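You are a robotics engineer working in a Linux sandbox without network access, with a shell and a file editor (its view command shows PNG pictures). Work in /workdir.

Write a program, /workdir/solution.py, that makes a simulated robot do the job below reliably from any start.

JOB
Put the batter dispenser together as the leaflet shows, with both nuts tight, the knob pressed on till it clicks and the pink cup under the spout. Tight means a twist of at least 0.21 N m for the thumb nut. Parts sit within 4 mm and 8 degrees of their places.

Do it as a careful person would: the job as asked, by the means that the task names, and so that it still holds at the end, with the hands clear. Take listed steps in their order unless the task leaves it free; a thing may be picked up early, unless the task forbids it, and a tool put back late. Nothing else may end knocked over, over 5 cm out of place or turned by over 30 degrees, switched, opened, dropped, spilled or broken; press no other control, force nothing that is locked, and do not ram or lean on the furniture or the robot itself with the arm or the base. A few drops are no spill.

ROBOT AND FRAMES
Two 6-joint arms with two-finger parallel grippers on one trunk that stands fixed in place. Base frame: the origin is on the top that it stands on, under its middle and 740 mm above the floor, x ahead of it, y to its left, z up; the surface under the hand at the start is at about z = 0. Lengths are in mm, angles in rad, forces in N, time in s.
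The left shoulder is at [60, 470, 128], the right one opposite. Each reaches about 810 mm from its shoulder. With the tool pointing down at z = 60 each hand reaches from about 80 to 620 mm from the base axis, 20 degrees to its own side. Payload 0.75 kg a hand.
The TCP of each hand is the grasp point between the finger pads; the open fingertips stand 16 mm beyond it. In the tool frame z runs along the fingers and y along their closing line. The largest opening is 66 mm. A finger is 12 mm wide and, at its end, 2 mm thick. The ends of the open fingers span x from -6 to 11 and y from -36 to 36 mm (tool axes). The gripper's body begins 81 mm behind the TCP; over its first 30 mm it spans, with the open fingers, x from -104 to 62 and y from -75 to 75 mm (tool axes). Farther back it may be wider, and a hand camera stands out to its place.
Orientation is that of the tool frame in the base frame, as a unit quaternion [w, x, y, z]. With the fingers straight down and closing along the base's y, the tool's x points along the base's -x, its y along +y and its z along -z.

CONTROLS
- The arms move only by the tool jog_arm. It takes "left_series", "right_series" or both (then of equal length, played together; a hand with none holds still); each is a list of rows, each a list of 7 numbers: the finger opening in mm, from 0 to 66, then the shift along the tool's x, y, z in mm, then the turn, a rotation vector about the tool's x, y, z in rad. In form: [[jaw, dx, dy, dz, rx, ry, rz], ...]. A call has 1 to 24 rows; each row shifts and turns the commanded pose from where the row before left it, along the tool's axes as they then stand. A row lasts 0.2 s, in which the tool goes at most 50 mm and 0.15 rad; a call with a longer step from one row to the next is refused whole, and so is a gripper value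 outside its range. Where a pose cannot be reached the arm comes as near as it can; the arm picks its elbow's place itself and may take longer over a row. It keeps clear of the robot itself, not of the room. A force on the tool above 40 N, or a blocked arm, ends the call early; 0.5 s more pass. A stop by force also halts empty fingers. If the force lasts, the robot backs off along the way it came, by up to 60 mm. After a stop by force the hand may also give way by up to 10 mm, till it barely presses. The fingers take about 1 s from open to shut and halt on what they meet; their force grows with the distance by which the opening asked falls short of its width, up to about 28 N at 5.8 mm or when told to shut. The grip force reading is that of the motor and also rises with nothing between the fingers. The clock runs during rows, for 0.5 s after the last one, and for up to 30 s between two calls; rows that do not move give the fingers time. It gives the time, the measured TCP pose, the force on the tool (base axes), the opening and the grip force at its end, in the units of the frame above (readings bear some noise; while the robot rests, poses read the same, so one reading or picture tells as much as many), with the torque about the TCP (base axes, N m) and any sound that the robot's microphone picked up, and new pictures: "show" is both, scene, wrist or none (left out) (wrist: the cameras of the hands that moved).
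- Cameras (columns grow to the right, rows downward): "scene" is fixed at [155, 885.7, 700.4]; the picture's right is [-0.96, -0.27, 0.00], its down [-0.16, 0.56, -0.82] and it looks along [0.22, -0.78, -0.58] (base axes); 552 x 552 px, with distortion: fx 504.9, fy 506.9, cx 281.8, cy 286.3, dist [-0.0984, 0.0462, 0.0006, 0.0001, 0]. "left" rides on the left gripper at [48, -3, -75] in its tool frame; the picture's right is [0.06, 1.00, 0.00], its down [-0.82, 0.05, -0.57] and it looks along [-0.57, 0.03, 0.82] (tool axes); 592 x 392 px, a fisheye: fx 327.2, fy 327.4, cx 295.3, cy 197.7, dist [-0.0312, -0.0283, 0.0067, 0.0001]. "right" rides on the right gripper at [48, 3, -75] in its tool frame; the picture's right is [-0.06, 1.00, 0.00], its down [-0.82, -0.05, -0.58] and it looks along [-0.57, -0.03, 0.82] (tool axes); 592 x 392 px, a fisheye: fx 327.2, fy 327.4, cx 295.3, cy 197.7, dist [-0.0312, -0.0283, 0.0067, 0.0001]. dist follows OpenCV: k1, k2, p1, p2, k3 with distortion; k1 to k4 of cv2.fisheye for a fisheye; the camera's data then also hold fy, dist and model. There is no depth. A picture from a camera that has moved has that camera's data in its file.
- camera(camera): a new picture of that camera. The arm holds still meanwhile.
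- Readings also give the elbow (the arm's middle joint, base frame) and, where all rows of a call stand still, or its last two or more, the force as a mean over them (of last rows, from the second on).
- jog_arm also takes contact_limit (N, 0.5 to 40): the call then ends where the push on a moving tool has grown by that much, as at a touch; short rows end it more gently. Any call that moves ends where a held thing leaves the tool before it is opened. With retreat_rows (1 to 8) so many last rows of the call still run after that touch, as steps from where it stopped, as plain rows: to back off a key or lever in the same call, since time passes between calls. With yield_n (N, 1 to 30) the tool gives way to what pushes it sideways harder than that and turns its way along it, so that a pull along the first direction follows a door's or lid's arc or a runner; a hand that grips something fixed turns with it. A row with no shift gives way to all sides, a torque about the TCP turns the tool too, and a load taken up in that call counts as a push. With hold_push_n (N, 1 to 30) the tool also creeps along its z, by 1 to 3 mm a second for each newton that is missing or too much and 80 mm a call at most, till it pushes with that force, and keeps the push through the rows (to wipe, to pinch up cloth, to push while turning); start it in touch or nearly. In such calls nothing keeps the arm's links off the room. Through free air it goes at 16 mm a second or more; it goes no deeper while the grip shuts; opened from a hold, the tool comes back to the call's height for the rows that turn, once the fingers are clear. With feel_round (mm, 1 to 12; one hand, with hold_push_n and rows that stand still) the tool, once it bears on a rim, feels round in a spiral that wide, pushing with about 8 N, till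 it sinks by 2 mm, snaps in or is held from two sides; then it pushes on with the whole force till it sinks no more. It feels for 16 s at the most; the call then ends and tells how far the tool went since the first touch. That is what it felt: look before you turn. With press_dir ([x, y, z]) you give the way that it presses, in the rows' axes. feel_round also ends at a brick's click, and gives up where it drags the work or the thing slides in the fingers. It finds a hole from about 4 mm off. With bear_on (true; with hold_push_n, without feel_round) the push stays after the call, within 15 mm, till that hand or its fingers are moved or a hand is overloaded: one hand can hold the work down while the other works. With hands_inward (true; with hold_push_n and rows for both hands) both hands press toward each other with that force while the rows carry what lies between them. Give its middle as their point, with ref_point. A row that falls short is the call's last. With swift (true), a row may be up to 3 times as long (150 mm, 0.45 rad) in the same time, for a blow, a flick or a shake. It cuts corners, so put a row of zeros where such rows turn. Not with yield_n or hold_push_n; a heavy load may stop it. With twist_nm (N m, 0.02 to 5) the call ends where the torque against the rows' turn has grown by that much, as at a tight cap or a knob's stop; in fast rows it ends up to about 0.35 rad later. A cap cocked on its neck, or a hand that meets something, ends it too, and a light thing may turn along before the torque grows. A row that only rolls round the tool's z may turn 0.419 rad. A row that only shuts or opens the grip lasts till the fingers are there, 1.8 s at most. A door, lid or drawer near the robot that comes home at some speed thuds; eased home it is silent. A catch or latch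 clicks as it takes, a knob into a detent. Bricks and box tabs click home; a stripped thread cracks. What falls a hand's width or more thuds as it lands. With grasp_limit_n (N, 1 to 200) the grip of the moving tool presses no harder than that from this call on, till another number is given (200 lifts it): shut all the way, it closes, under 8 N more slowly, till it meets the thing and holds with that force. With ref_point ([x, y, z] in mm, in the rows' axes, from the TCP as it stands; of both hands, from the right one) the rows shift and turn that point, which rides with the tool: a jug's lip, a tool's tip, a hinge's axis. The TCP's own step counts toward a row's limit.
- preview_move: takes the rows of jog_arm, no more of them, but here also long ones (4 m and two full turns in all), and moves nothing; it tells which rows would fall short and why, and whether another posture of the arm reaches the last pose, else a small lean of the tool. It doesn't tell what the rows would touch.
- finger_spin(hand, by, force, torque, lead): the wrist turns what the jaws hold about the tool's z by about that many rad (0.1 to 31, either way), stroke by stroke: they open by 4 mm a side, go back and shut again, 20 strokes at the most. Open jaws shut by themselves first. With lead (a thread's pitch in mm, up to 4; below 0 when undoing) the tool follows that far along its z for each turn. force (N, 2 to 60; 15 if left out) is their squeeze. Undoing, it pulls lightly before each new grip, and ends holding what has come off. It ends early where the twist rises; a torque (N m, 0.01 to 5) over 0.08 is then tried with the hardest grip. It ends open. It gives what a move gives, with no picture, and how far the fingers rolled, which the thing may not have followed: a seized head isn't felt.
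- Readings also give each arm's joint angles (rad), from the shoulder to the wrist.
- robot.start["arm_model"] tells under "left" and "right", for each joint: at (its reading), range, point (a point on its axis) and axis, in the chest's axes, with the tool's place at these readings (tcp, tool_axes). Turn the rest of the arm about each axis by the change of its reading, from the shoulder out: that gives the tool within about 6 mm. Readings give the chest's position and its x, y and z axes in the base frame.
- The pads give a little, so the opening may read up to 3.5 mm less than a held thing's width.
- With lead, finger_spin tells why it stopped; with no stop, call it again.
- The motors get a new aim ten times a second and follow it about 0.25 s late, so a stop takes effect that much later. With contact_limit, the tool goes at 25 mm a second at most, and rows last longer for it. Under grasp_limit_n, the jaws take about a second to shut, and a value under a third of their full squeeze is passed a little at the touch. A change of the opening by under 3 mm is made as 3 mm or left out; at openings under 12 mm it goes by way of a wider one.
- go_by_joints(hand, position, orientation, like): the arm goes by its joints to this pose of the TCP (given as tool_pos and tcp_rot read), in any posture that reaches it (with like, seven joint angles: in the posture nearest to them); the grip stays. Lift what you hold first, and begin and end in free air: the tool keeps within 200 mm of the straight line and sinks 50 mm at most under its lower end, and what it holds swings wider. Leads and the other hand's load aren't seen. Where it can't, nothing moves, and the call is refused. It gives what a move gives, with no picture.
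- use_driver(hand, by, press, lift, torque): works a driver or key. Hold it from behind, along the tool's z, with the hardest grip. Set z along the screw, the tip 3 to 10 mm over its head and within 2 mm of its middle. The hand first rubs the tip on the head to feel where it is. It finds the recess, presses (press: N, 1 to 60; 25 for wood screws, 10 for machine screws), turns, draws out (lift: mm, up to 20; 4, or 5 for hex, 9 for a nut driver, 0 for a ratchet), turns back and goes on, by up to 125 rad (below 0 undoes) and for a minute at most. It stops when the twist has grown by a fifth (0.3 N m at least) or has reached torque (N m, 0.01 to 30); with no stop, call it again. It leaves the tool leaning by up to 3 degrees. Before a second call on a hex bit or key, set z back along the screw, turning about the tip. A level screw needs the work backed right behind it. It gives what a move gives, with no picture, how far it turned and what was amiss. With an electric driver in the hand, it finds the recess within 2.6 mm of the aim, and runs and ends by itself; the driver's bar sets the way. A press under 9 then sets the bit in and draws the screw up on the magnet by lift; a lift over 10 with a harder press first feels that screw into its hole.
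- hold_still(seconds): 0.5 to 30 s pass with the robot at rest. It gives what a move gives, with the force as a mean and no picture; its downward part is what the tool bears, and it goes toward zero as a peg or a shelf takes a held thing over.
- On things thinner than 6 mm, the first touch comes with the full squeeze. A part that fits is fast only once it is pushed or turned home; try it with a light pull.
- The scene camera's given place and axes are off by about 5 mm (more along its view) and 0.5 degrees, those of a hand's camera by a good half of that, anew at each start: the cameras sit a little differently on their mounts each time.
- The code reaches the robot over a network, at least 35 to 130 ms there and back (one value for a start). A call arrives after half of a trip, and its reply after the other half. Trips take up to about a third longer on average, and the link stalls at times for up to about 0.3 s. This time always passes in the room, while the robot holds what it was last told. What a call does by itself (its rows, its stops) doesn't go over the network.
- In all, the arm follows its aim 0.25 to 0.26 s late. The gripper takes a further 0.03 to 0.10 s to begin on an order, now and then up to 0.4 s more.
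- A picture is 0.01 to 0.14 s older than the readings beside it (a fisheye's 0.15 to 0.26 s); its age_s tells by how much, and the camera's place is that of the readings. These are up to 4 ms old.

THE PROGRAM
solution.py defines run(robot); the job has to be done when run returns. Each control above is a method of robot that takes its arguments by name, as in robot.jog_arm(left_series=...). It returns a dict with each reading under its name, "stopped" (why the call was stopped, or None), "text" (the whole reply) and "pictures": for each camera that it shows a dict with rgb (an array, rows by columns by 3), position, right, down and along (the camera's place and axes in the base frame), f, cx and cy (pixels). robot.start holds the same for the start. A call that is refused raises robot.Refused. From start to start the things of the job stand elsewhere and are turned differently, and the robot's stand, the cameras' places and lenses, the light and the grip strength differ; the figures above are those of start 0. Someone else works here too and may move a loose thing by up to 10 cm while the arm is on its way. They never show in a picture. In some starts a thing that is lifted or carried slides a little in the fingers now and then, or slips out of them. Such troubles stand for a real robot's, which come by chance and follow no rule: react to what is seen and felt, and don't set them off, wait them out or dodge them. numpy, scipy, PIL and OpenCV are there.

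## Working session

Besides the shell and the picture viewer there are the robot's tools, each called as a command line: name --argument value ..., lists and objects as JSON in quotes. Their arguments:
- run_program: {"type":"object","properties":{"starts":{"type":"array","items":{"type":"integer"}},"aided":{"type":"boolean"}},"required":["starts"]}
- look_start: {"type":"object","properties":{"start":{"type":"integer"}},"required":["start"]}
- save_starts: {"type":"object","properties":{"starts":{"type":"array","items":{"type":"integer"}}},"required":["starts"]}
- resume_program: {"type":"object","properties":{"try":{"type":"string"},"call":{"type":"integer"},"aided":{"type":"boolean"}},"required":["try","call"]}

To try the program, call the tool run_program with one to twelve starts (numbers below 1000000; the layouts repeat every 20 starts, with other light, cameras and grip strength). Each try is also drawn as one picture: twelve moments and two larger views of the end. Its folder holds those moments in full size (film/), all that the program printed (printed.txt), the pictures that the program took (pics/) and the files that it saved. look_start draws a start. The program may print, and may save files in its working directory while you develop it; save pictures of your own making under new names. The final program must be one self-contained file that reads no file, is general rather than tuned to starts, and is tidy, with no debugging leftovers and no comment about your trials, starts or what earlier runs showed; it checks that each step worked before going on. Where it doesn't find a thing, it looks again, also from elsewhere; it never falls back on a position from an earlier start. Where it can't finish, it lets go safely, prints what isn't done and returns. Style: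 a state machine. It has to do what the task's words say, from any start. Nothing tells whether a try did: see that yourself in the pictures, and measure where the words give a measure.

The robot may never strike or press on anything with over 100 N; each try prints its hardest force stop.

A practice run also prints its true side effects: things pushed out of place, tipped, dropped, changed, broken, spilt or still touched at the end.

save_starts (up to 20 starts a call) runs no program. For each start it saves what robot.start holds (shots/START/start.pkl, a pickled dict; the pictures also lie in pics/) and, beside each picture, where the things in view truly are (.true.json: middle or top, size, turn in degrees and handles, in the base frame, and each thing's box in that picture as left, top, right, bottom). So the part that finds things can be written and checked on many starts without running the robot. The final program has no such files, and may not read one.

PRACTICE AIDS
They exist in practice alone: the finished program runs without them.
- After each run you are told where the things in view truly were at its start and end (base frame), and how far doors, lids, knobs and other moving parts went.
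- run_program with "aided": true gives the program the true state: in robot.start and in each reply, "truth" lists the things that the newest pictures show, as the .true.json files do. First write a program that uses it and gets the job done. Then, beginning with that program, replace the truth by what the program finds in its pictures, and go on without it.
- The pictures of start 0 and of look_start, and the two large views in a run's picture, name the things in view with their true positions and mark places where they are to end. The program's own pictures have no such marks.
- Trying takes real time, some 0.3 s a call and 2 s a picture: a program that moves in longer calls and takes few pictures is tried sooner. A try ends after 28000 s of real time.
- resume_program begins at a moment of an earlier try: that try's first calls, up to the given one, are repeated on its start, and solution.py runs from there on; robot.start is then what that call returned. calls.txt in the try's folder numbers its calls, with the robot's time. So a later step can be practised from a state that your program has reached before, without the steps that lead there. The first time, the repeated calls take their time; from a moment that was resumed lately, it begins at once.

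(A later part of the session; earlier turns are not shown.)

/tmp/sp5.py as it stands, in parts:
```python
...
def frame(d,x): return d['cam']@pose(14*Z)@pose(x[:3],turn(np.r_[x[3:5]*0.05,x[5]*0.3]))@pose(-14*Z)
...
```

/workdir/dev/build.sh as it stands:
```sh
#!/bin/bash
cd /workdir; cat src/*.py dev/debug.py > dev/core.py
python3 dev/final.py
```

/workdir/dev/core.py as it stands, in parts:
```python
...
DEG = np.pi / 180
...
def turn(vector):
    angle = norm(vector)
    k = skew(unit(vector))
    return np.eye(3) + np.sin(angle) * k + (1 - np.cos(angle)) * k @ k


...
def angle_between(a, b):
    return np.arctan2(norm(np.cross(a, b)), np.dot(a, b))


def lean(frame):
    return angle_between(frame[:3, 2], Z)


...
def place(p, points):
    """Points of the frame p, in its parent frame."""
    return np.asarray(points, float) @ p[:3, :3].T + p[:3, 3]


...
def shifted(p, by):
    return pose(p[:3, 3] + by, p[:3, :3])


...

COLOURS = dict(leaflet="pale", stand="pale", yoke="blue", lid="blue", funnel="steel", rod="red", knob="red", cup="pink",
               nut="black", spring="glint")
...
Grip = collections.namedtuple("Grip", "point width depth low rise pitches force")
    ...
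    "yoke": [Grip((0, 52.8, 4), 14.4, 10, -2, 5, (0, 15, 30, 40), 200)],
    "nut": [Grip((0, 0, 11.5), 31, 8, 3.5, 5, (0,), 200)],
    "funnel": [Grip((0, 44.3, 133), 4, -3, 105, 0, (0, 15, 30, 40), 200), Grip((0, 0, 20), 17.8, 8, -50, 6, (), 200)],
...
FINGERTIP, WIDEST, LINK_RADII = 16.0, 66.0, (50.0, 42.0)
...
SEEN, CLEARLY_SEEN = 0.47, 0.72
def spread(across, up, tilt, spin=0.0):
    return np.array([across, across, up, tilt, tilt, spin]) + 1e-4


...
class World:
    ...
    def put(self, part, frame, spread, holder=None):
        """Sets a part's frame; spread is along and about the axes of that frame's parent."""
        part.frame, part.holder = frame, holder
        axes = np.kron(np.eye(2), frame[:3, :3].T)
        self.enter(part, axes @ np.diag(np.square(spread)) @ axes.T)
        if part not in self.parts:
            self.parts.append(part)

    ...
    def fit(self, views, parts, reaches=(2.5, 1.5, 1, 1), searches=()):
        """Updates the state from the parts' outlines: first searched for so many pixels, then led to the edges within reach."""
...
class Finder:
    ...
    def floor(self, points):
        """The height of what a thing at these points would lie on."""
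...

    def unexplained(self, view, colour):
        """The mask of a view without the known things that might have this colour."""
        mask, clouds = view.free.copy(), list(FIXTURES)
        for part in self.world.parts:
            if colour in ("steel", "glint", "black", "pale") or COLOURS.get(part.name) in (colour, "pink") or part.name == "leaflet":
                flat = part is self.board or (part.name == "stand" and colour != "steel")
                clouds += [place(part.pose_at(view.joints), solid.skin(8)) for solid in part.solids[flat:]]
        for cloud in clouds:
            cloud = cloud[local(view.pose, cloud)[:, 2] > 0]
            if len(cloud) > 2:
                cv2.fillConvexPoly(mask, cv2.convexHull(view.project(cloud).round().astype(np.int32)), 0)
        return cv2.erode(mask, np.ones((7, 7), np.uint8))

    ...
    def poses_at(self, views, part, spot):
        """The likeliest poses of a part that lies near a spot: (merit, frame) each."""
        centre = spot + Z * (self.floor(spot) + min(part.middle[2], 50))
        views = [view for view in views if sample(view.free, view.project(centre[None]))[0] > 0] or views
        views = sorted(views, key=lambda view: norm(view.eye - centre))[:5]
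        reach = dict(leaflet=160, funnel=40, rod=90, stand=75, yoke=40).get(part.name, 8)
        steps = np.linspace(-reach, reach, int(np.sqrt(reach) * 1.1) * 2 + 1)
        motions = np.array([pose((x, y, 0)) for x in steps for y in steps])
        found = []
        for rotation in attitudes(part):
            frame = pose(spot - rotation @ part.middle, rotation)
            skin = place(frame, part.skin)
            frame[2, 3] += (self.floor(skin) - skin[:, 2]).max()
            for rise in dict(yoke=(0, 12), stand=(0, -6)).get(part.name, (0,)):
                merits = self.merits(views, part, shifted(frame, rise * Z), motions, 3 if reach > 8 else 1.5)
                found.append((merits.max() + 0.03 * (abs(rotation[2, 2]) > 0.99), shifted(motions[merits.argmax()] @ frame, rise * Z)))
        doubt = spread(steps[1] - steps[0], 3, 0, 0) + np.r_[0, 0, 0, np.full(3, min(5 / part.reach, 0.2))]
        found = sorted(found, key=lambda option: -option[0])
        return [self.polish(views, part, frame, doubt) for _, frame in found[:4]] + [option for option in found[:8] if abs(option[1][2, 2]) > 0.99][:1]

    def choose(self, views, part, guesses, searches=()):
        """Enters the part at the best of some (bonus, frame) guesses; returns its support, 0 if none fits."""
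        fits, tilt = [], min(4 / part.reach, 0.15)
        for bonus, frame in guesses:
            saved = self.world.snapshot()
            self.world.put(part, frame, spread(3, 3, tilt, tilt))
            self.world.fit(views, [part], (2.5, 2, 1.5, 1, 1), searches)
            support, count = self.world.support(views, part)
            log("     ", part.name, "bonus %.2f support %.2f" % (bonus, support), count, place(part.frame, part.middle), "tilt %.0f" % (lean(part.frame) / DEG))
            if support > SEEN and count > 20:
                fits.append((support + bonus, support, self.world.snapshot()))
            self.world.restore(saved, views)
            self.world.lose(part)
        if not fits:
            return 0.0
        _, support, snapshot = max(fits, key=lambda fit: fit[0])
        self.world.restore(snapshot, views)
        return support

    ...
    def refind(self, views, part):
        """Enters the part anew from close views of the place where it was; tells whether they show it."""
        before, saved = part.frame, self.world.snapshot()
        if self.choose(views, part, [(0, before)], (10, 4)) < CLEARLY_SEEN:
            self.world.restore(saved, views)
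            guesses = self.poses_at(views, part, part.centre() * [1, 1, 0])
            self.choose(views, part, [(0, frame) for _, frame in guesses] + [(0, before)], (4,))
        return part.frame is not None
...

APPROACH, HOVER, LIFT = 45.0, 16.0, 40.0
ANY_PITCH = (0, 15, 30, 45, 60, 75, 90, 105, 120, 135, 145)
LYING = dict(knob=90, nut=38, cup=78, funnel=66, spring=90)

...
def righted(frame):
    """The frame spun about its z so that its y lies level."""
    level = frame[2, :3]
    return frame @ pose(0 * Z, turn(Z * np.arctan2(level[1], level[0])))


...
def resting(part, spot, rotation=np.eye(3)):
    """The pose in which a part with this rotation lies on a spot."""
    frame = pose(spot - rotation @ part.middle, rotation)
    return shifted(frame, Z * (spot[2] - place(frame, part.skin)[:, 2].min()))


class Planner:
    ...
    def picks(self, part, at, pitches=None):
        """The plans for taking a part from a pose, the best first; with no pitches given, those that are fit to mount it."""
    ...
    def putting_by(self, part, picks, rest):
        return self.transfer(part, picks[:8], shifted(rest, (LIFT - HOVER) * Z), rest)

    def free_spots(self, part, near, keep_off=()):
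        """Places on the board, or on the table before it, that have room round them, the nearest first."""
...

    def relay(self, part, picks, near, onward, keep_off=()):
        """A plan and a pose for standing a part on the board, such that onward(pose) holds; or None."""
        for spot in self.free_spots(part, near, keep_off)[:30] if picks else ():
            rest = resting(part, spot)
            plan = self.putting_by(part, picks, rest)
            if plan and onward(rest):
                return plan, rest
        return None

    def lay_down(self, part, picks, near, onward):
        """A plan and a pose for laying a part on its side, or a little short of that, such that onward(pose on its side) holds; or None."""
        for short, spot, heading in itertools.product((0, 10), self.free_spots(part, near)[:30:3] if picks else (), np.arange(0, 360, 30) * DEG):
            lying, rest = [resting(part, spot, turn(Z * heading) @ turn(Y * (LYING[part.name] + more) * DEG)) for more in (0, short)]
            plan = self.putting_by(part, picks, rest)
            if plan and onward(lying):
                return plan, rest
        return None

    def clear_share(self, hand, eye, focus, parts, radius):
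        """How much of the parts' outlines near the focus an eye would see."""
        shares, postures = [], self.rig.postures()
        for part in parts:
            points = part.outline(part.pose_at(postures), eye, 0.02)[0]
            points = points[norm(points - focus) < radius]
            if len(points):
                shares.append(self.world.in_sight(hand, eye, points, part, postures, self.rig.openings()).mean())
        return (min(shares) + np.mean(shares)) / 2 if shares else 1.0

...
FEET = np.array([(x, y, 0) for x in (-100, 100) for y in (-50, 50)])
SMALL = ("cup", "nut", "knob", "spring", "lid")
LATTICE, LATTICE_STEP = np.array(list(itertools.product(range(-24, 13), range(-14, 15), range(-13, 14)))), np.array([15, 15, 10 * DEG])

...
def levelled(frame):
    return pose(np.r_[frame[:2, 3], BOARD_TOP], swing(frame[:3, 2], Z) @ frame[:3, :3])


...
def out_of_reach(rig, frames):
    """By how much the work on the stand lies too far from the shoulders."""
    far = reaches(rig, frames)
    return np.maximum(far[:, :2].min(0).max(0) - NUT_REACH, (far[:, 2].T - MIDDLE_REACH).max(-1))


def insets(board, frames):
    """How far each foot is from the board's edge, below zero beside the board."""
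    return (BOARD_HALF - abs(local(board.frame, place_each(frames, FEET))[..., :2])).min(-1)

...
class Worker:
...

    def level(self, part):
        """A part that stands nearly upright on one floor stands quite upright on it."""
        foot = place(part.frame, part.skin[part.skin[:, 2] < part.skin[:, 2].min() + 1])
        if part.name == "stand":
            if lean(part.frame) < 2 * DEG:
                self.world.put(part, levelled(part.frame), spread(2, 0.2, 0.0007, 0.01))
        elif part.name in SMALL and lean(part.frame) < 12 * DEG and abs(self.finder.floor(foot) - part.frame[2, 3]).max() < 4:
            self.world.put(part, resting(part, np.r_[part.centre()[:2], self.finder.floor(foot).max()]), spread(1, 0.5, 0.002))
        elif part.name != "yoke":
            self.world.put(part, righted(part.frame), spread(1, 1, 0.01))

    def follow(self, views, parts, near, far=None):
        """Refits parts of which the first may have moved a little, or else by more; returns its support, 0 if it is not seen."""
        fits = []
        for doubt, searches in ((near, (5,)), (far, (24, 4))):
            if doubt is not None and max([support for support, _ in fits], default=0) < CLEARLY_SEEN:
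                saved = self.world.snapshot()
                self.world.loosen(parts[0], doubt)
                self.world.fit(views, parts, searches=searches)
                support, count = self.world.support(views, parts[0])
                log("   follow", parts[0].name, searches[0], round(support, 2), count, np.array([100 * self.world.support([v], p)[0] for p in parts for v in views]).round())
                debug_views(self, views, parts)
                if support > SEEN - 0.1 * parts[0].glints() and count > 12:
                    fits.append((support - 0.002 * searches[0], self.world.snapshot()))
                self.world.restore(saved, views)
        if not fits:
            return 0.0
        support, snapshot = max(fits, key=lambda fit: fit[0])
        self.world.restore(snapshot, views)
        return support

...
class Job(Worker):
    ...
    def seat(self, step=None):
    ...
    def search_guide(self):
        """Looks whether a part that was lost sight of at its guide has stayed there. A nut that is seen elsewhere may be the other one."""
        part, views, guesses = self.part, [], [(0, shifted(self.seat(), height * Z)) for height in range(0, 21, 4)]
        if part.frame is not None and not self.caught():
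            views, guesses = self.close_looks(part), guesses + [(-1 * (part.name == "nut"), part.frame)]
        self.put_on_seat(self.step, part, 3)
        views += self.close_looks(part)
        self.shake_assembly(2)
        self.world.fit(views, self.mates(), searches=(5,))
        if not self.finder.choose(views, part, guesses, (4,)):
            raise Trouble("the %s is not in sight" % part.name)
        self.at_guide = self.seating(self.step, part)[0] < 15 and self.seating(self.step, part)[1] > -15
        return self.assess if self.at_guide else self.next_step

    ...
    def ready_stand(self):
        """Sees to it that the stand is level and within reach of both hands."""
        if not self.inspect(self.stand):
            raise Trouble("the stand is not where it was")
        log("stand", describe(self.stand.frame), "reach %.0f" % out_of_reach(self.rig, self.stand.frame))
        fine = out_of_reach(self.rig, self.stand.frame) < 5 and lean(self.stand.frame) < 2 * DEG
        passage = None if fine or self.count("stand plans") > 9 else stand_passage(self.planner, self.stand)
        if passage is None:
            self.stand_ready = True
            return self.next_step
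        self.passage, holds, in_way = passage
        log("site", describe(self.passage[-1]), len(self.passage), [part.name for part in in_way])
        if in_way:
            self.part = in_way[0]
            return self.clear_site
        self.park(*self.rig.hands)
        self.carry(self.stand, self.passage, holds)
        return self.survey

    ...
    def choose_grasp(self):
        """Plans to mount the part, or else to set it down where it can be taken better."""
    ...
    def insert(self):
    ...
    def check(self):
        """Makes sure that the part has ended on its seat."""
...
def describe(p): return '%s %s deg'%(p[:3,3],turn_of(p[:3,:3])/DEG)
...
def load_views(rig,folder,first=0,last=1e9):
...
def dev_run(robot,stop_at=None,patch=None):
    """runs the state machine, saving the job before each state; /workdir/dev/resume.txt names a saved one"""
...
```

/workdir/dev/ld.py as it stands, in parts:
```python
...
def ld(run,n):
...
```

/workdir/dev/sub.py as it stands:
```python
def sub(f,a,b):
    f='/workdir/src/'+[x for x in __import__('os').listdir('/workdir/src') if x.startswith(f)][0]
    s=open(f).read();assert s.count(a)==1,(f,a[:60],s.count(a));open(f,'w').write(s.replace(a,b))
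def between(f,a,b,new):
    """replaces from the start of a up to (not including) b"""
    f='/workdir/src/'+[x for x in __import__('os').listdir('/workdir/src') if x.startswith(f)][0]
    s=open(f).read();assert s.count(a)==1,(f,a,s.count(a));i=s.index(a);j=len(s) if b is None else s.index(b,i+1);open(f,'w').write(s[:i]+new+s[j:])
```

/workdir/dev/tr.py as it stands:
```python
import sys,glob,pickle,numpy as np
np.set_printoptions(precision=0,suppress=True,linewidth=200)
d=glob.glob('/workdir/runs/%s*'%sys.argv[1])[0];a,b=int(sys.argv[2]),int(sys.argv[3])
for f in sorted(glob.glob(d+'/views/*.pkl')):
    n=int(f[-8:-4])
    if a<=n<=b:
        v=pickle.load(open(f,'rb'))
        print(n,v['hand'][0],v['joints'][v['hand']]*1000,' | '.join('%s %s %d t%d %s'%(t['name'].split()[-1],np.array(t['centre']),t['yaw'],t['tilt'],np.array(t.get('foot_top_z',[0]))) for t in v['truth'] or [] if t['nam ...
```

```bash
cd /workdir; cp -r src /tmp/src_038; cat > /tmp/e1.py <<'E'
exec(open('/workdir/dev/sub.py').read())
sub('78','''        """The likeliest poses of a part that lies near a spot: (merit, frame) each."""
        centre = spot + Z * (self.floor(spot) + min(part.middle[2], 50))
''','''        """The likeliest poses of a part that lies near a spot, and no lower than that: (merit, frame) each."""
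        centre = np.r_[spot[:2], max(self.floor(spot), spot[2]) + min(part.middle[2], 50)]
''')
sub('78','frame[2, 3] += (self.floor(skin) - skin[:, 2]).max()','frame[2, 3] += (self.floor(skin).clip(spot[2]) - skin[:, 2]).max()')
sub('78','''            if support > SEEN and count > 20:
                fits.append''','''            if support > SEEN and count > 20:
                support -= 0.04 * np.clip(self.sunk(part) - 2, 0, 8)
                fits.append''')
sub('78','''    def unexplained(self''','''    def sunk(self, part):
        """How deep a small part would lie in its floor."""
        skin = place(part.frame, part.skin)
        return (self.floor(skin).min() - skin[:, 2].min()) * (part.name in SMALL)

    def unexplained(self''')
sub('82','''SMALL = ("cup", "nut", "knob", "spring", "lid")
''','')
sub('30','''COLOURS = dict(''','''SMALL = ("cup", "nut", "knob", "spring", "lid")
COLOURS = dict(''')
sub('90','''        fine = out_of_reach(self.rig, self.stand.frame) < 5 and lean(self.stand.frame) < 2 * DEG
''','''        frame = self.stand.frame
        fine = out_of_reach(self.rig, frame) < 5 and lean(frame) < 2 * DEG and insets(self.board, frame).min() > 0
''')
sub('90','"""Sees to it that the stand is level and within reach of both hands."""','"""Sees to it that the stand is level, with all feet on the board, and within reach of both hands."""')
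sub('90','''        if not self.finder.choose(views, part, guesses, (4,)):
''','''        guesses += [(-0.1, frame) for _, frame in self.finder.poses_at(views, part, self.seat()[:3, 3])]
        if not self.finder.choose(views, part, guesses, (4,)):
''')
sub('80','LYING = dict(knob=90, nut=38, cup=78, funnel=66, spring=90)','LYING = dict(knob=[90], nut=[38, 90], cup=[78], funnel=[66], spring=[90])')
between('80','    def relay(self','    def clear_share','''    def relay(self, part, picks, near, onward, keep_off=()):
        """A plan and a pose for standing a part on the board such that onward(pose) holds, if possible all round that pose too; or None."""
        fallback = None
        for spot in self.free_spots(part, near, keep_off)[:30] if picks else ():
            rest = resting(part, spot)
            plan = self.putting_by(part, picks, rest)
            if plan and onward(rest):
                if all(onward(shifted(rest, STRAY * way)) for way in (X, Y, -X, -Y)):
                    return plan, rest
                fallback = fallback or (plan, rest)
        return fallback

    def lay_down(self, part, picks, near, onward):
        """A plan and a pose for laying a part on its side, or a little short of that, such that onward(pose on its side) holds; or None."""
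        spots = self.free_spots(part, near)[:30:3] if picks else ()
        for short, tilt, spot, heading in itertools.product((0, 10), LYING[part.name], spots, np.arange(0, 360, 30) * DEG):
            lying, rest = [resting(part, spot, turn(Z * heading) @ turn(Y * (tilt + more) * DEG)) for more in (0, short)]
            plan = self.putting_by(part, picks, rest)
            if plan and onward(lying):
                return plan, rest
        return None

''')
sub('80','APPROACH, HOVER, LIFT = 45.0, 16.0, 40.0','APPROACH, HOVER, LIFT, STRAY = 45.0, 16.0, 40.0, 8.0')
E
python3 /tmp/e1.py; dev/build.sh; cat > /tmp/t1.py <<'E'
exec(open('/workdir/dev/ld.py').read())
import time
R='/workdir/runs/038_start170'
j=ld('038_start170','0352_next_step');v=load_views(j.rig,R+'/views',353,357);print([x.n for x in v])
p=j.part;print(j.finder.refind(v,p),describe(p.frame),p.centre())
j=ld('038_start170','0381_next_step');v=load_views(j.rig,R+'/views',382,387);print([x.n for x in v])
p=j.part;print(j.finder.refind(v,p),describe(p.frame),p.centre());j.level(p);j.world.fit(v,[p])
t=time.time();j.counts.clear()
try: j.choose_grasp();print(describe(j.rest))
except Trouble as e: print(e)
print(time.time()-t)
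j=ld('038_start170','0459_search_guide');v=load_views(j.rig,R+'/views',460,468);print([x.n for x in v])
it=iter([v[:2],v[2:]]);j.close_looks=lambda p:next(it)
t=time.time();print(j.search_guide().__name__,describe(j.part.frame),j.part.centre(),time.time()-t)
try: j.choose_grasp();print(describe(j.rest))
except Trouble as e: print(e)
print(time.time()-t)
for run,n in (('038_start176','0452_choose'),('038_start173','0339_choose')):
    j=ld(run,n);t=time.time();j.choose_grasp();print(time.time()-t)
E
OMP_NUM_THREADS=1 python3 /tmp/t1.py
```

```text
unused []
undefined set()
2474 lines; longest 151
[]
      nut bonus 0.00 support 0.00 0 [262.1 -88.8  12.6] tilt 20
      nut bonus 0.00 support 0.00 0 [254.1 -96.8  20.5] tilt 0
      nut bonus 0.00 support 0.00 0 [254.1 -96.8  20.5] tilt 180
      nut bonus 0.00 support 0.00 0 [254.1 -96.8  22.7] tilt 22
      nut bonus 0.00 support 0.00 0 [254.1 -96.8  22.7] tilt 22
      nut bonus 0.00 support 0.00 0 [254.1 -96.8  20.5] tilt 0
      nut bonus 0.00 support 0.00 0 [262.1 -88.8  12.6] tilt 20Traceback (most recent call last):
  File "/tmp/t1.py", line 5, in <module>
    p=j.part;print(j.finder.refind(v,p),describe(p.frame),p.centre())
                                        ~~~~~~~~^^^^^^^^^
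  File "/workdir/dev/core.py", line 2503, in describe
    def describe(p): return '%s %s deg'%(p[:3,3],turn_of(p[:3,:3])/DEG)
                                         ~^^^^^^
TypeError: 'NoneType' object is not subscriptable
```

```bash
cd /workdir; cat dev/debug.py; ls runs/038_start170/views | wc -l; ls runs/038_start170/views | tr '\n' ' ' | cut -c1-1500
```

```text
import os,pickle,time
np.set_printoptions(precision=1,suppress=True,linewidth=200)
_T0=time.time();_N=[0]
def log(*a):
    with open('log.txt','a') as f: print('%4d %4.0f'%(_N[0],time.time()-_T0),*a,file=f)
def describe(p): return '%s %s deg'%(p[:3,3],turn_of(p[:3,:3])/DEG)
_K=[0]
def debug_views(w,views,parts):
    ims=[]
    for v in views:
        p=parts[0];at=p.pose_at(v.joints);c=place(at,p.middle);s=float(np.clip(norm(v.eye-c)/327*400/(2.3*p.reach+25),0.8,3))
        im=cv2.resize((255*(v.rgb[...,::-1]/255.)**0.65).astype(np.uint8),None,fx=s,fy=s,interpolation=cv2.INTER_CUBIC)
        for q in parts:
            P,uv,n=w.world.visible(v,q)
            if len(P):
                r,g=v.edges(uv,n,1);ok=(abs(r)<0.9)&(g>3)
                for u,o in zip((uv+.5)*s-.5,ok): cv2.circle(im,tuple(int(x) for x in np.round(u*16)),14,(0,255,0) if o else (0,0,255),-1,cv2.LINE_AA,4)
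        x,y=np.clip(v.project(c),0,[592,392])*s;pad=cv2.copyMakeBorder(im,200,200,200,200,0);o=pad[int(y):int(y)+400,int(x):int(x)+400]
        o=np.ascontiguousarray(o[::-1,::-1]);cv2.putText(o,'%d %s %s'%(_N[0],p.name,getattr(v.owner,'name','scene')),(4,16),0,0.55,(0,255,255),1);ims.append(o)
    os.makedirs('dbg',exist_ok=True)
    for o in ims[:4]: cv2.imwrite('dbg/%03d_%04d.jpg'%(_K[0],_N[0]),o);_K[0]+=1
class Spy:
    """counts calls, keeps the newest truth, logs odd texts"""
    def __init__(s,robot): s.robot=robot;s.start=robot.start;s.Refused=robot.Refused;s.truth=robot.start.get('truth')
    def __getattr__(s,name):
        if name.startswith('__'): raise AttributeError(name)
        f=getattr(s.robot,name)
        def call(**kw):
            _N[0]+=1;r=s.last=f(**kw)
            if r.get('truth'): s.truth=r['truth']
            extra=[l for l in r['text'].split('\n') if not l.startswith(('time_s','left_','right_','chest','truth')) and l.strip() and 'joints allow' not in l]
            if name!='camera' and (extra or r.get('stopped')): log('  <%s>'%name,r.get('stopped'),' | '.join(extra)[:500])
            return r
        return call
def truth_line(w,*names):
    T=getattr(w.rig.robot,'truth',None) or []
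    for t in T:
        if any(n in t['name'].split()[-1] for n in names): log('   TRUTH',t['name'],t.get('centre'),t.get('yaw'),t.get('tilt'),t.get('foot_top_z'))

_pic=Rig.picture
def _picture(s,hand):
    s.robot.last=None;v=_pic(s,hand)
    os.makedirs('views',exist_ok=True);r=s.robot.last;p=dict(r['pictures'][hand.name]);p['rgb']=cv2.imencode('.png',np.asarray(p['rgb']))[1]
    pickle.dump(dict(picture=p,hand=hand.name,joints={h.name:q for h,q in v.joints.items()},openings={h.name:q for h,q in v.openings.items()},truth=r.get('truth')),open('views/%04d.pkl'%_N[0],'wb'))
    return v
Rig.picture=_picture
def load_views(rig,folder,first=0,last=1e9):
    import glob
    out=[];H={h.name:h for h in rig.hands}
    for f in sorted(glob.glob(folder+'/views/*.pkl')):
        if first<=int(f[-8:-4])<=last:
            d=pickle.load(open(f,'rb'));d['picture']['rgb']=cv2.imdecode(d['picture']['rgb'],1)
            out.append(View(d['picture'],H[d['hand']],{H[k]:q for k,q in d['joints'].items()},{H[k]:q for k,q in d['openings'].items()}));out[-1].truth=d['truth'];out[-1].n=int(f[-8:-4])
    return out
def dev_run(robot,stop_at=None,patch=None):
    """runs the state machine, saving the job before each state; /workdir/dev/resume.txt names a saved one"""
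    spy=Spy(robot);f='/workdir/dev/resume.txt'
    if robot.start['time_s']>1:
        job,name,_N[0]=load_job(open(f).read().strip());job.rig.robot=spy;state=getattr(job,name)
        for p in job.stock+[job.board]:
            q=Part(p.name);p.grip,p.solids,p.skin=q.grip,q.solids,q.skin;p.held_solids=getattr(p,"held_solids",q.solids)
        fix_job(job)
    else: job=Job(spy);state=job.survey
    os.makedirs('states',exist_ok=True)
    while state:
        job.rig.robot=None;pickle.dump((job,state.__name__,_N[0]),open('states/%04d_%s.pkl'%(_N[0],state.__name__),'wb'));job.rig.robot=spy
        log('STATE',state.__name__,job.step and job.step.label)
        if stop_at and stop_at(job,state.__name__): break
        state=job.advance(state) if hasattr(job,'advance') else state()
    return job
_move=Rig.move
TRACE=[False]
def _mv(s,paths,stride=35.0,free=True):
    b={h:(h.joints,h.command,h.slack()) for h in paths}
    _move(s,paths,stride,free)
    for h,p in paths.items():
        if TRACE[0] and travel(p[-1],b[h][0])<25:
            log('       want',(p[-1]-b[h][0])*1e3,'cmd',(h.command-b[h][1])*1e3,'got',(h.joints-b[h][0])*1e3,'slack',b[h][2]*1e3,'play',h.friction(h.joints)[1][:3]*1e3)
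Rig.move=_mv
def dev_load(robot): return dev_run(robot,lambda j,s:True)

class _U(pickle.Unpickler):
    def find_class(s,m,n):
        if n=='Step': return _OldStep
        return super().find_class(m,n)
class _OldStep(tuple):
    def __new__(c,*a): return tuple.__new__(c,a)
def load_job(f): return _U(open(f,'rb')).load()
def fix_job(job):
    new=lambda s:[t for t in STEPS if t.name==s[1] and np.sign(t.seat[0])==np.sign(s[5][0])][0]
    job.mounted={new(s):p for s,p in job.mounted.items()}
    if job.step: job.step=new(job.step)
    job.rig.clicks=getattr(job.rig,'clicks',0)
    for p in job.stock+[job.board]: p.held_solids=getattr(p,'held_solids',p.solids)
    for h in job.rig.hands: h.last_gape=getattr(h,'last_gape',47.)
    for k,v in dict(at_guide=False,origin=None,counts=collections.Counter(),stand_ready=True,clicks_before=0,idle_twists={h:[0.05] for h in job.rig.hands}).items():
        if not hasattr(job,k): setattr(job,k,v)
_play=Rig.play
def _pl(s,tracks,stride=35.0,rest=1,**o):
    b={h:(h.joints,h.command,h.drift.copy()) for h in tracks}
    try: _play(s,tracks,stride,rest,**o)
    finally:
        r=s.robot.last
        with open('trace.pkl','ab') as f:
            for h in tracks: pickle.dump(dict(n=_N[0],hand=h.name,q0=b[h][0],c0=b[h][1],drift=b[h][2],q=h.joints,c=h.command,stride=stride,rest=rest,f=r[h.name+'_wrist_force'],t=r[h.name+'_ft_torque'],
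                load=next((p.name for p in s.world.parts if p.holder is h),None),text=r['text'] if _N[0]%40==0 else None,keys=list(r) if _N[0]%40==0 else None),f)
Rig.play=_pl
205
0004.pkl 0006.pkl 0008.pkl 0010.pkl 0012.pkl 0014.pkl 0017.pkl 0019.pkl 0021.pkl 0023.pkl 0025.pkl 0027.pkl 0030.pkl 0032.pkl 0034.pkl 0036.pkl 0039.pkl 0043.pkl 0050.pkl 0053.pkl 0054.pkl 0057.pkl 0058.pkl 0065.pkl 0066.pkl 0069.pkl 0070.pkl 0072.pkl 0074.pkl 0077.pkl 0081.pkl 0091.pkl 0094.pkl 0095.pkl 0097.pkl 0098.pkl 0105.pkl 0106.pkl 0109.pkl 0110.pkl 0113.pkl 0116.pkl 0120.pkl 0123.pkl 0134.pkl 0138.pkl 0139.pkl 0143.pkl 0144.pkl 0151.pkl 0152.pkl 0159.pkl 0161.pkl 0168.pkl 0170.pkl 0181.pkl 0183.pkl 0191.pkl 0193.pkl 0200.pkl 0202.pkl 0215.pkl 0217.pkl 0230.pkl 0232.pkl 0248.pkl 0250.pkl 0253.pkl 0256.pkl 0259.pkl 0265.pkl 0267.pkl 0277.pkl 0279.pkl 0282.pkl 0288.pkl 0295.pkl 0298.pkl 0299.pkl 0301.pkl 0302.pkl 0311.pkl 0312.pkl 0318.pkl 0320.pkl 0322.pkl 0324.pkl 0326.pkl 0328.pkl 0331.pkl 0333.pkl 0335.pkl 0337.pkl 0339.pkl 0341.pkl 0345.pkl 0348.pkl 0350.pkl 0352.pkl 0354.pkl 0357.pkl 0359.pkl 0364.pkl 0371.pkl 0373.pkl 0384.pkl 0387.pkl 0390.pkl 0393.pkl 0404.pkl 0407.pkl 0408.pkl 0411.pkl 0412.pkl 0423.pkl 0424.pkl 0431.pkl 0433.pkl 0439.pkl 0441.pkl 0443.pkl 0445.pkl 0447.pkl 0450.pkl 0452.pkl 0454.pkl 0456.pkl 0458.pkl 0461.pkl 0464.pkl 0466.pkl 0468.pkl 0471.pkl 0473.pkl 0475.pkl 0477.pkl 0479.pkl 0481.pkl 0484.pkl 0486.pkl 0488.pkl 0490.pkl 0492.pkl 0494.pkl 0497.pkl 0499.pkl 0501.pkl 0503.pkl 0505.pkl 0507.pkl 0509.pkl 0511.pkl 0515.pkl 0517.pkl 0519.pkl 0521.pkl 0523.pkl 0525.pkl 0528.pkl 0530.pkl 0532.pkl 0534.pkl 0536.pkl 0538.pkl 0541.pkl 0543.pkl 0545.p
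```

```bash
cd /workdir; sed -i "s#R+'/views'#R#g" /tmp/t1.py; OMP_NUM_THREADS=1 python3 /tmp/t1.py
```

```text
[354, 357]
      nut bonus 0.00 support 0.59 163 [261.7 -89.8  13.4] tilt 7
      nut bonus 0.00 support 0.69 245 [261.9 -90.3  19.9] tilt 178
      nut bonus 0.00 support 0.76 164 [262.  -90.1  13.9] tilt 2
      nut bonus 0.00 support 0.59 145 [261.6 -89.9  12.3] tilt 24
      nut bonus 0.00 support 0.41 186 [268.9 -88.6  20.8] tilt 51
      nut bonus 0.00 support 0.69 245 [261.9 -90.3  19.9] tilt 179
      nut bonus 0.00 support 0.54 164 [261.4 -89.8  13.2] tilt 8
True [261.7 -90.5  28.4] [  6.3 179.1   2.2] deg [261.9 -90.3  19.9]
[384, 387]
      nut bonus 0.00 support 0.70 215 [399.7 -42.6  13.8] tilt 1
      nut bonus 0.00 support 0.66 314 [399.8 -42.5  19.8] tilt 179
      nut bonus 0.00 support 0.71 216 [399.7 -42.6  13.7] tilt 1
      nut bonus 0.00 support 0.36 216 [406.5 -40.8  27.6] tilt 35
      nut bonus 0.00 support 0.70 215 [399.7 -42.6  13.7] tilt 1
      nut bonus 0.00 support 0.66 315 [399.8 -42.6  19.9] tilt 179
      nut bonus 0.00 support 0.69 215 [399.7 -42.6  13.8] tilt 1
True [399.6 -42.6  28.4] [  0.  179.2   0.3] deg [399.8 -42.6  19.9]
there is no way to take the nut
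2.0851223468780518
[461, 464, 466, 468]
      nut bonus 0.00 support 0.27 230 [239.2 -44.5 190.2] tilt 5
      nut bonus 0.00 support 0.27 238 [240.1 -44.8 193.2] tilt 3
      nut bonus 0.00 support 0.32 241 [240.6 -42.4 195.7] tilt 2
      nut bonus 0.00 support 0.22 252 [237.1 -44.7 199. ] tilt 4
      nut bonus 0.00 support 0.16 253 [239.3 -42.9 204.8] tilt 1
      nut bonus 0.00 support 0.29 255 [238.2 -43.  209.3] tilt 1
      nut bonus -1.00 support 0.00 252 [ 161.  -318.    12.3] tilt 39
      nut bonus -0.10 support 0.61 269 [248.  -37.9 197.1] tilt 139
      nut bonus -0.10 support 0.32 224 [244.3 -38.  190.3] tilt 23
      nut bonus -0.10 support 0.41 200 [244.2 -36.6 190.8] tilt 53
      nut bonus -0.10 support 0.52 211 [243.9 -36.8 191.2] tilt 57
next_step [252.9 -35.1 203.4] [154.5  30.3 -56.3] deg [248.  -37.9 197.1] 1.6316099166870117
plan right 1.86 pitch 60 [ 249.1 -145.9   11.9]
[ 249.1 -145.9   11.9] [0. 0. 0.] deg
5.457578182220459
plan left 0.27 pitch 15 [140.8 -47.8  -0.1]
4.391570091247559
plan right 0.25 pitch 15 [123.7  81.7  -0.1]
3.5257949829101562
```

```bash
cd /workdir; cat > /tmp/t2.py <<'E'
exec(open('/workdir/dev/ld.py').read())
import time
j=ld('038_start170','0387_choose');p=j.part
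def test(spot):
    at=resting(p,np.array(spot,float),turn(Y*np.pi));j.world.put(p,at,spread(1,1,.01))
    pk=j.planner.picks(p,at,ANY_PITCH);print(spot,[(q.hand.name[0],round(q.cost,2),round(angle_between(q.hold[:3,2],-Z)/DEG),np.round(place(q.hold,FINGERTIP*Z),1)[2]) for q in pk])
    t=time.time();j.counts.clear()
    try: j.choose_grasp();print(describe(j.rest))
    except Trouble as e: print(e)
    print(time.time()-t)
for s in ((400,-42,12),(262,-120,12),(150,-100,0),(380,150,12)): test(s)
E
OMP_NUM_THREADS=1 python3 /tmp/t2.py
```

```text
(400, -42, 12) [('l', np.float64(4.02), 145, np.float64(13.7)), ('r', np.float64(4.14), 145, np.float64(13.7))]
plan right 5.64 pitch 145 [393.7 -52.3  27.2]
[393.7 -52.3  27.2] [-46.7  80.9  46.7] deg
3.7051587104797363
(262, -120, 12) [('r', np.float64(3.57), 135, np.float64(13.2)), ('r', np.float64(3.9), 145, np.float64(13.7)), ('l', np.float64(4.03), 135, np.float64(13.2))]
plan right 5.40 pitch 145 [393.7 -52.3  27.2]
[393.7 -52.3  27.2] [-46.7  80.9  46.7] deg
4.653765916824341
(150, -100, 0) [('r', np.float64(3.99), 145, np.float64(13.7))]
plan right 5.49 pitch 145 [393.7 -52.3  27.2]
[393.7 -52.3  27.2] [-46.7  80.9  46.7] deg
3.8821864128112793
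(380, 150, 12) [('l', np.float64(3.83), 145, np.float64(13.7))]
plan left 4.37 pitch 145 [402.2 -37.6  27.2]
[402.2 -37.6  27.2] [ 90.7  52.4 -90.7] deg
6.124267101287842
```

```bash
cd /workdir; cat > /tmp/e2.py <<'E'
exec(open('/workdir/dev/sub.py').read())
between('86','    def level(self','    def follow(self','''    def level(self, part):
        """A part that stands nearly on end on one floor stands quite on end."""
        up = np.sign(part.frame[2, 2])
        foot = place(part.frame, part.skin[up * part.skin[:, 2] < (up * part.skin[:, 2]).min() + 1])
        if part.name == "stand":
            if lean(part.frame) < 2 * DEG:
                self.world.put(part, levelled(part.frame), spread(2, 0.2, 0.0007, 0.01))
        elif part.name in SMALL and abs(part.frame[2, 2]) > np.cos(12 * DEG) and abs(self.finder.floor(foot) - foot[:, 2].mean()).max() < 4:
            spot = np.r_[part.centre()[:2], self.finder.floor(foot).max()]
            self.world.put(part, resting(part, spot, np.diag([1, up, up])), spread(1, 0.5, 0.002))
        elif part.name != "yoke":
            self.world.put(part, righted(part.frame), spread(1, 1, 0.01))

''')
E
python3 /tmp/e2.py; dev/build.sh; OMP_NUM_THREADS=1 python3 /tmp/t1.py | grep -v bonus; OMP_NUM_THREADS=1 timeout 550 python3 dev/dry.py 10,15,18,7,13,16
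```

```text
unused []
undefined set()
2476 lines; longest 151
[354, 357]
True [261.7 -90.5  28.4] [  6.3 179.1   2.2] deg [261.9 -90.3  19.9]
[384, 387]
True [399.6 -42.6  28.4] [  0.  179.2   0.3] deg [399.8 -42.6  19.9]
there is no way to take the nut
2.0745482444763184
[461, 464, 466, 468]
next_step [252.9 -35.1 203.4] [154.5  30.3 -56.3] deg [248.  -37.9 197.1] 1.6661207675933838
plan right 1.86 pitch 60 [ 249.1 -145.9   11.9]
[ 249.1 -145.9   11.9] [0. 0. 0.] deg
5.482118368148804
plan left 0.27 pitch 15 [140.8 -47.8  -0.1]
4.437172174453735
plan right 0.25 pitch 15 [123.7  81.7  -0.1]
3.5645787715911865
15 0 33s ok relays ['second'] carry
10 0 42s ok relays ['cup', 'second', 'funnel'] carry
18 0 28s ok relays ['second'] carry
7 0 35s ok relays ['second', 'knob'] carry
16 0 28s ok relays ['second'] carry
13 0 52s ok relays ['cup', 'cup', 'first', 'second'] carry
```

```bash
cd /workdir; python3 - <<'E'
exec(open('/workdir/dev/sub.py').read())
sub('30','Grip((0, 0, 11.5), 31, 8, 3.5, 5, (0,), 200)','Grip((0, 0, 11.5), 31, 8, 3.5, 7, (0,), 200)')
E
dev/build.sh; OMP_NUM_THREADS=1 python3 /tmp/t1.py | grep -v bonus | sed -n 5,8p;  OMP_NUM_THREADS=1 python3 /tmp/t2.py; cat dev/stub.py; cat /tmp/ly2.py
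```

```text
unused []
undefined set()
2476 lines; longest 151
plan right 5.66 pitch 145 [393.7 -52.3  27.2]
[393.7 -52.3  27.2] [-46.7  80.9  46.7] deg
5.0325963497161865
[461, 464, 466, 468]
(400, -42, 12) [('l', np.float64(3.96), 135, np.float64(9.2)), ('l', np.float64(3.97), 145, np.float64(11.7)), ('r', np.float64(4.1), 145, np.float64(11.7)), ('r', np.float64(4.25), 135, np.float64(9.2)), ('l', np.float64(4.29), 145, np.float64(10.4)), ('r', np.float64(4.31), 145, np.float64(10.4))]
plan right 5.66 pitch 145 [393.7 -52.3  27.2]
[393.7 -52.3  27.2] [-46.7  80.9  46.7] deg
4.619208574295044
(262, -120, 12) [('r', np.float64(3.5), 120, np.float64(7.0)), ('r', np.float64(3.57), 135, np.float64(11.2)), ('r', np.float64(3.86), 145, np.float64(11.7)), ('r', np.float64(4.01), 135, np.float64(9.2)), ('l', np.float64(4.04), 135, np.float64(11.2)), ('r', np.float64(4.38), 145, np.float64(10.4)), ('l', np.float64(4.42), 135, np.float64(9.2))]
plan right 4.03 pitch 120 [393.7 -52.3  27.2]
[393.7 -52.3  27.2] [-46.7  80.9  46.7] deg
6.543960094451904
(150, -100, 0) [('r', np.float64(3.95), 145, np.float64(11.7)), ('r', np.float64(4.1), 135, np.float64(9.2)), ('r', np.float64(4.44), 145, np.float64(10.4))]
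plan right 5.51 pitch 145 [393.7 -52.3  27.2]
[393.7 -52.3  27.2] [-46.7  80.9  46.7] deg
5.160906791687012
(380, 150, 12) [('l', np.float64(3.79), 145, np.float64(11.7)), ('l', np.float64(4.02), 135, np.float64(9.2)), ('l', np.float64(4.37), 145, np.float64(10.4))]
plan left 4.33 pitch 145 [402.2 -37.6  27.2]
[402.2 -37.6  27.2] [ 90.7  52.4 -90.7] deg
7.8908867835998535
import sys;sys.path.insert(0,'/workdir/dev')
from core import *
def run(robot):
    dev_run(robot,lambda j,s:j.counts['troubles',len(j.mounted)]>6)
exec(open('/workdir/dev/ld.py').read())
import time
core.log=lambda *a:None
j=ld('037_start154','0599_choose_grasp');p=j.part;rng=np.random.default_rng(int(sys.argv[1]))
pts=np.vstack(j.planner.skins([p,j.board])+FIXTURES+[place(j.board.frame,s.skin(8)) for s in j.board.solids[1:]]);T=cKDTree(pts[:,:2])
n=0
while n<14:
    s=np.r_[rng.uniform(130,560),rng.uniform(-330,330),0]
    if T.query(s[:2])[0]<25: continue
    n+=1;s[2]=j.finder.floor(s);h=rng.uniform(0,360);t=time.time()
    j.world.put(p,righted(resting(p,s,turn(Z*h*DEG)@turn(Y*np.pi/2))),spread(1,1,.01));j.counts.clear()
    try: j.choose_grasp();r='%s pitch %.0f %s'%(j.plan.hand.name,angle_between(j.plan.hold[:3,2],-Z)/DEG,'direct' if j.rest is None else 'relay lean %.0f'%(lean(j.rest)/DEG))
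    except Trouble: r='NONE'
    print(s.round(),round(h),r,'%.0fs'%(time.time()-t),flush=True)
```

```bash
cd /workdir; echo /workdir/runs/038_start170/states/0381_next_step.pkl > dev/resume.txt
cat > solution.py <<'E'
import sys;sys.path.insert(0,'/workdir/dev')
from core import *
def run(robot):
    dev_run(robot,lambda j,s:j.counts['troubles',len(j.mounted)]>6 or len(j.mounted)>3)
E
```

```text
(no output)
```

resume_program --try "038_start170" --call 381 --aided true

```text
start 170: the program ran to its end; ended at 1203 s after 253 calls; force stops 0; side effects: none; picture: runs/039_start170/film.png
truly, at the start (base frame, mm): dispenser stand middle [241.0, 48.0, 103.0], turned -96.0 degrees; small pink cup middle [406.0, -175.0, 27.0], turned 171.0 degrees; funnel yoke middle [351.0, 313.0, 28.0], turned 0.0 degrees; batter funnel middle [589.0, 5.0, 36.0], turned -98.0 degrees; valve rod middle [466.0, -157.0, 105.0], turned -90.0 degrees; valve spring middle [346.0, 50.0, 26.0], turned -52.0 degrees; funnel lid middle [473.0, -318.0, 27.0], turned -75.0 degrees; thumb nut middle [197.0, 216.0, 14.0], turned 69.0 degrees; thumb nut middle [404.0, 126.0, 21.0], turned 124.0 degrees; valve knob middle [459.0, 196.0, 25.0], turned -115.0 degrees; dispenser board middle [366.0, 28.0, 20.0], turned -90.0 degrees; dispenser leaflet middle [642.0, 323.0, 133.0], turned -90.0 degrees
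truly, at the end (base frame, mm): dispenser stand middle [247.0, 49.0, 103.0], turned -98.0 degrees; small pink cup middle [246.0, 47.0, 53.0], turned 147.0 degrees; funnel yoke middle [247.0, 48.0, 176.0], turned -98.0 degrees; batter funnel middle [590.0, 5.0, 36.0], turned -99.0 degrees; valve rod middle [466.0, -157.0, 105.0], turned -90.0 degrees; valve spring middle [346.0, 50.0, 26.0], turned -52.0 degrees; funnel lid middle [474.0, -318.0, 27.0], turned -75.0 degrees; thumb nut middle [260.0, 143.0, 188.0], turned -31.0 degrees; thumb nut middle [233.0, -45.0, 188.0], turned 6.0 degrees; valve knob middle [459.0, 196.0, 25.0], turned -115.0 degrees; dispenser board middle [366.0, 28.0, 20.0], turned -90.0 degrees; dispenser leaflet middle [642.0, 323.0, 133.0], turned -90.0 degrees
Trouble in pick: the nut is not where it was
```

```bash
cd /workdir; grep -v "follow\|bonus\|lower h" runs/039_start170/log.txt | cut -c1-160 | head -70;  python3 dev/tr.py 039_start170 381 480 nut | cut -d'|' -f2 | uniq
```

```text
 381  320 STATE next_step the second nut tight
 387  331 STATE assess the second nut tight
 387  331 STATE choose_grasp the second nut tight
 387  335 plan right 5.67 pitch 145 [393.7 -52.3  27.2]
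 387  335 STATE pick the second nut tight
 405  354    grip opening 30.3
 407  356    in hand [4.7 0.5 2.5] [-21.2 -28.4  72.7] deg
 407  356 STATE put_by the second nut tight
 418  373 STATE next_step the second nut tight
 423  382 STATE assess the second nut tight
 423  382 STATE choose_grasp the second nut tight
 423  383 plan left 1.20 pitch 45 [398.  -45.   11.9]
 423  383 STATE pick the second nut tight
 439  396    grip opening 30.1
 441  398    in hand [10.2 -0.  18.6] [-165.5    0.2   68.6] deg
 441  398 STATE put_by the second nut tight
 451  415 STATE next_step the second nut tight
 455  420 STATE assess the second nut tight
 455  420 STATE choose_grasp the second nut tight
 455  420 plan right 0.20 pitch 0 None
 455  420 STATE pick the second nut tight
 458  424 TROUBLE the nut is not where it was 
 458  424 STATE recover the second nut tight
 460  426 STATE survey the second nut tight
 483  451    board [372.7  29.7  -0. ] [0.  0.  0.4] deg (np.float64(0.8485815602836879), 2820)
   0.  84.  90.  90.  89.  87.  72.  81.  84.  87.  82.]
 483  455 STATE next_step the second nut tight
 487  462 STATE assess the second nut tight
 487  462 STATE choose_grasp the second nut tight
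 487  462 plan right 0.34 pitch 0 None
 487  462 STATE pick the second nut tight
 508  479    grip opening 30.3
 510  481    in hand [-1.3  0.5 18.3] [  68.6 -165.     2.8] deg
 510  481 STATE approach the second nut tight
 514  489    in hand [-0.9  0.4 17.7] [  68.2 -164.2   -1.9] deg
 515  490    lined up [0.4 0.3 1. ] [ 0.2  0.  -0.1] deg
 517  493    in hand [-0.8  0.5 17.6] [  68.3 -164.3   -2.3] deg
 518  494    lined up [ 0.2  0.3 -0.5] [-0.2  0.2  0.1] deg
 518  494 STATE insert the second nut tight
 525  503    in hand [-0.7  0.3 17.8] [  68.5 -165.    -2.8] deg
 525  503    seating [0.7 7.  1.3]
 525  503 STATE start_nut the second nut tight
 526  508 STATE stroke the second nut tight
 527  510    stroke 2.8 twist 0.05 height 6.4 [-2.7 -4.   7.7]
 527  510 STATE regrip the second nut tight
 533  515    nut [-0.   0.1  6.3] [-0.  0.  0.] deg hand [ 1.3  0.7 -2.7] [1.2 1.9 0. ] deg stand [253.1  49.8  12.2]
 536  517 STATE stroke the second nut tight
 537  521    stroke 5.6 twist 0.08 height 5.2 [0.7 4.6 0.4]
 537  521 STATE regrip the second nut tight
 542  525    nut [-0.1  0.1  5.2] [ 0. -0.  0.] deg hand [ 0.   0.3 -0.7] [-0.1  0.  -0. ] deg stand [253.1  49.8  12.2]
 544  528 STATE stroke the second nut tight
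 545  533    stroke 5.6 twist 0.04 height 4.1 [1.  5.1 0.9]
 545  533 STATE regrip the second nut tight
 550  539    nut [-0.   0.1  4. ] [ 0. -0.  0.] deg hand [ 0.   0.7 -1.7] [-0.2  0.2 -0. ] deg stand [253.   49.9  12.2]
 557  544 STATE stroke the second nut tight
 558  549    stroke 5.6 twist 0.05 height 2.9 [-0.7 -0.1  1.1]
 558  549 STATE regrip the second nut tight
 563  555    nut [-0.   0.1  2.9] [ 0. -0.  0.] deg hand [ 0.1 -0.2 -1.6] [-0.3  0.1 -0. ] deg stand [253.1  49.8  12.2]
 573  561 STATE stroke the second nut tight
 574  565    stroke 5.6 twist 0.08 height 1.7 [1.5 6.8 4.6]
 574  565 STATE regrip the second nut tight
 579  571    nut [-0.1  0.   1.8] [ 0. -0.  0.] deg hand [0.6 0.8 1.6] [-0.4 -0.3 -0. ] deg stand [253.1  49.9  12.2]
 589  579 STATE stroke the second nut tight
 590  583    stroke 3.9 twist 0.07 height 1.0 [-0.7  0.8 -0.5]
 591  585    stroke 1.0 twist 0.05 height 0.8 [ 1.   0.1 -0.9]
 592  588    stroke 0.7 twist 0.05 height 0.7 [2.2 5.1 5.6]
 592  588 STATE regrip the second nut tight
 597  594    nut [-0.1  0.1  0.6] [ 0. -0.  0.] deg hand [-1.2  0.2 -1. ] [-0.6 -0.2  0. ] deg stand [253.1  49.7  12.2]
 602  599 STATE stroke the second nut tight
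 603  602    stroke 1.0 twist 0.01 height 0.4 [-0.2  1.   0.8]
 nut [393. -44.  21.] -39 t180 [12. 29.]
 nut [393. -46.  60.] -40 t180 [52. 69.]
 nut [392. -44.  68.] 153 t88 [47. 90.]
 nut [396. -43.  27.] 150 t90 [ 6. 49.]
 nut [398. -42.  66.] 150 t90 [45. 87.]
 nut [391. -49.  62.] 14 t2 [53. 71.]
 nut [391. -51.  21.] 15 t0 [12. 29.]
 nut [475. -86.  21.] 8 t0 [12. 29.]
```

```bash
cd /workdir; cp final.py solution.py; head -30 solution.py; grep -n "log(\|debug_\|truth" solution.py
```

```text
"""Puts the batter dispenser together: cup, yoke, nuts, funnel, rod, spring, lid, knob.

All parts are found and followed by fitting their outlines to the pictures. The same
fit calibrates both arms, so poses below are true poses: 4 x 4 matrices, in mm.
"""
import collections
import functools
import itertools

import cv2
import numpy as np
from scipy.sparse import csr_matrix
from scipy.sparse.csgraph import shortest_path
from scipy.spatial import ConvexHull, cKDTree
from scipy.spatial.transform import Rotation

X, Y, Z = np.eye(3)
DEG = np.pi / 180


# ------------------------------------------------------------------------- geometry

def norm(v):
    return np.linalg.norm(v, axis=-1)


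def unit(v):
    v = np.asarray(v, float)
    return v / (norm(v)[..., None] + 1e-12)

614:        logs = np.log(cv2.GaussianBlur(self.rgb.astype(np.float32), (0, 0), 0.8) + 4)
```

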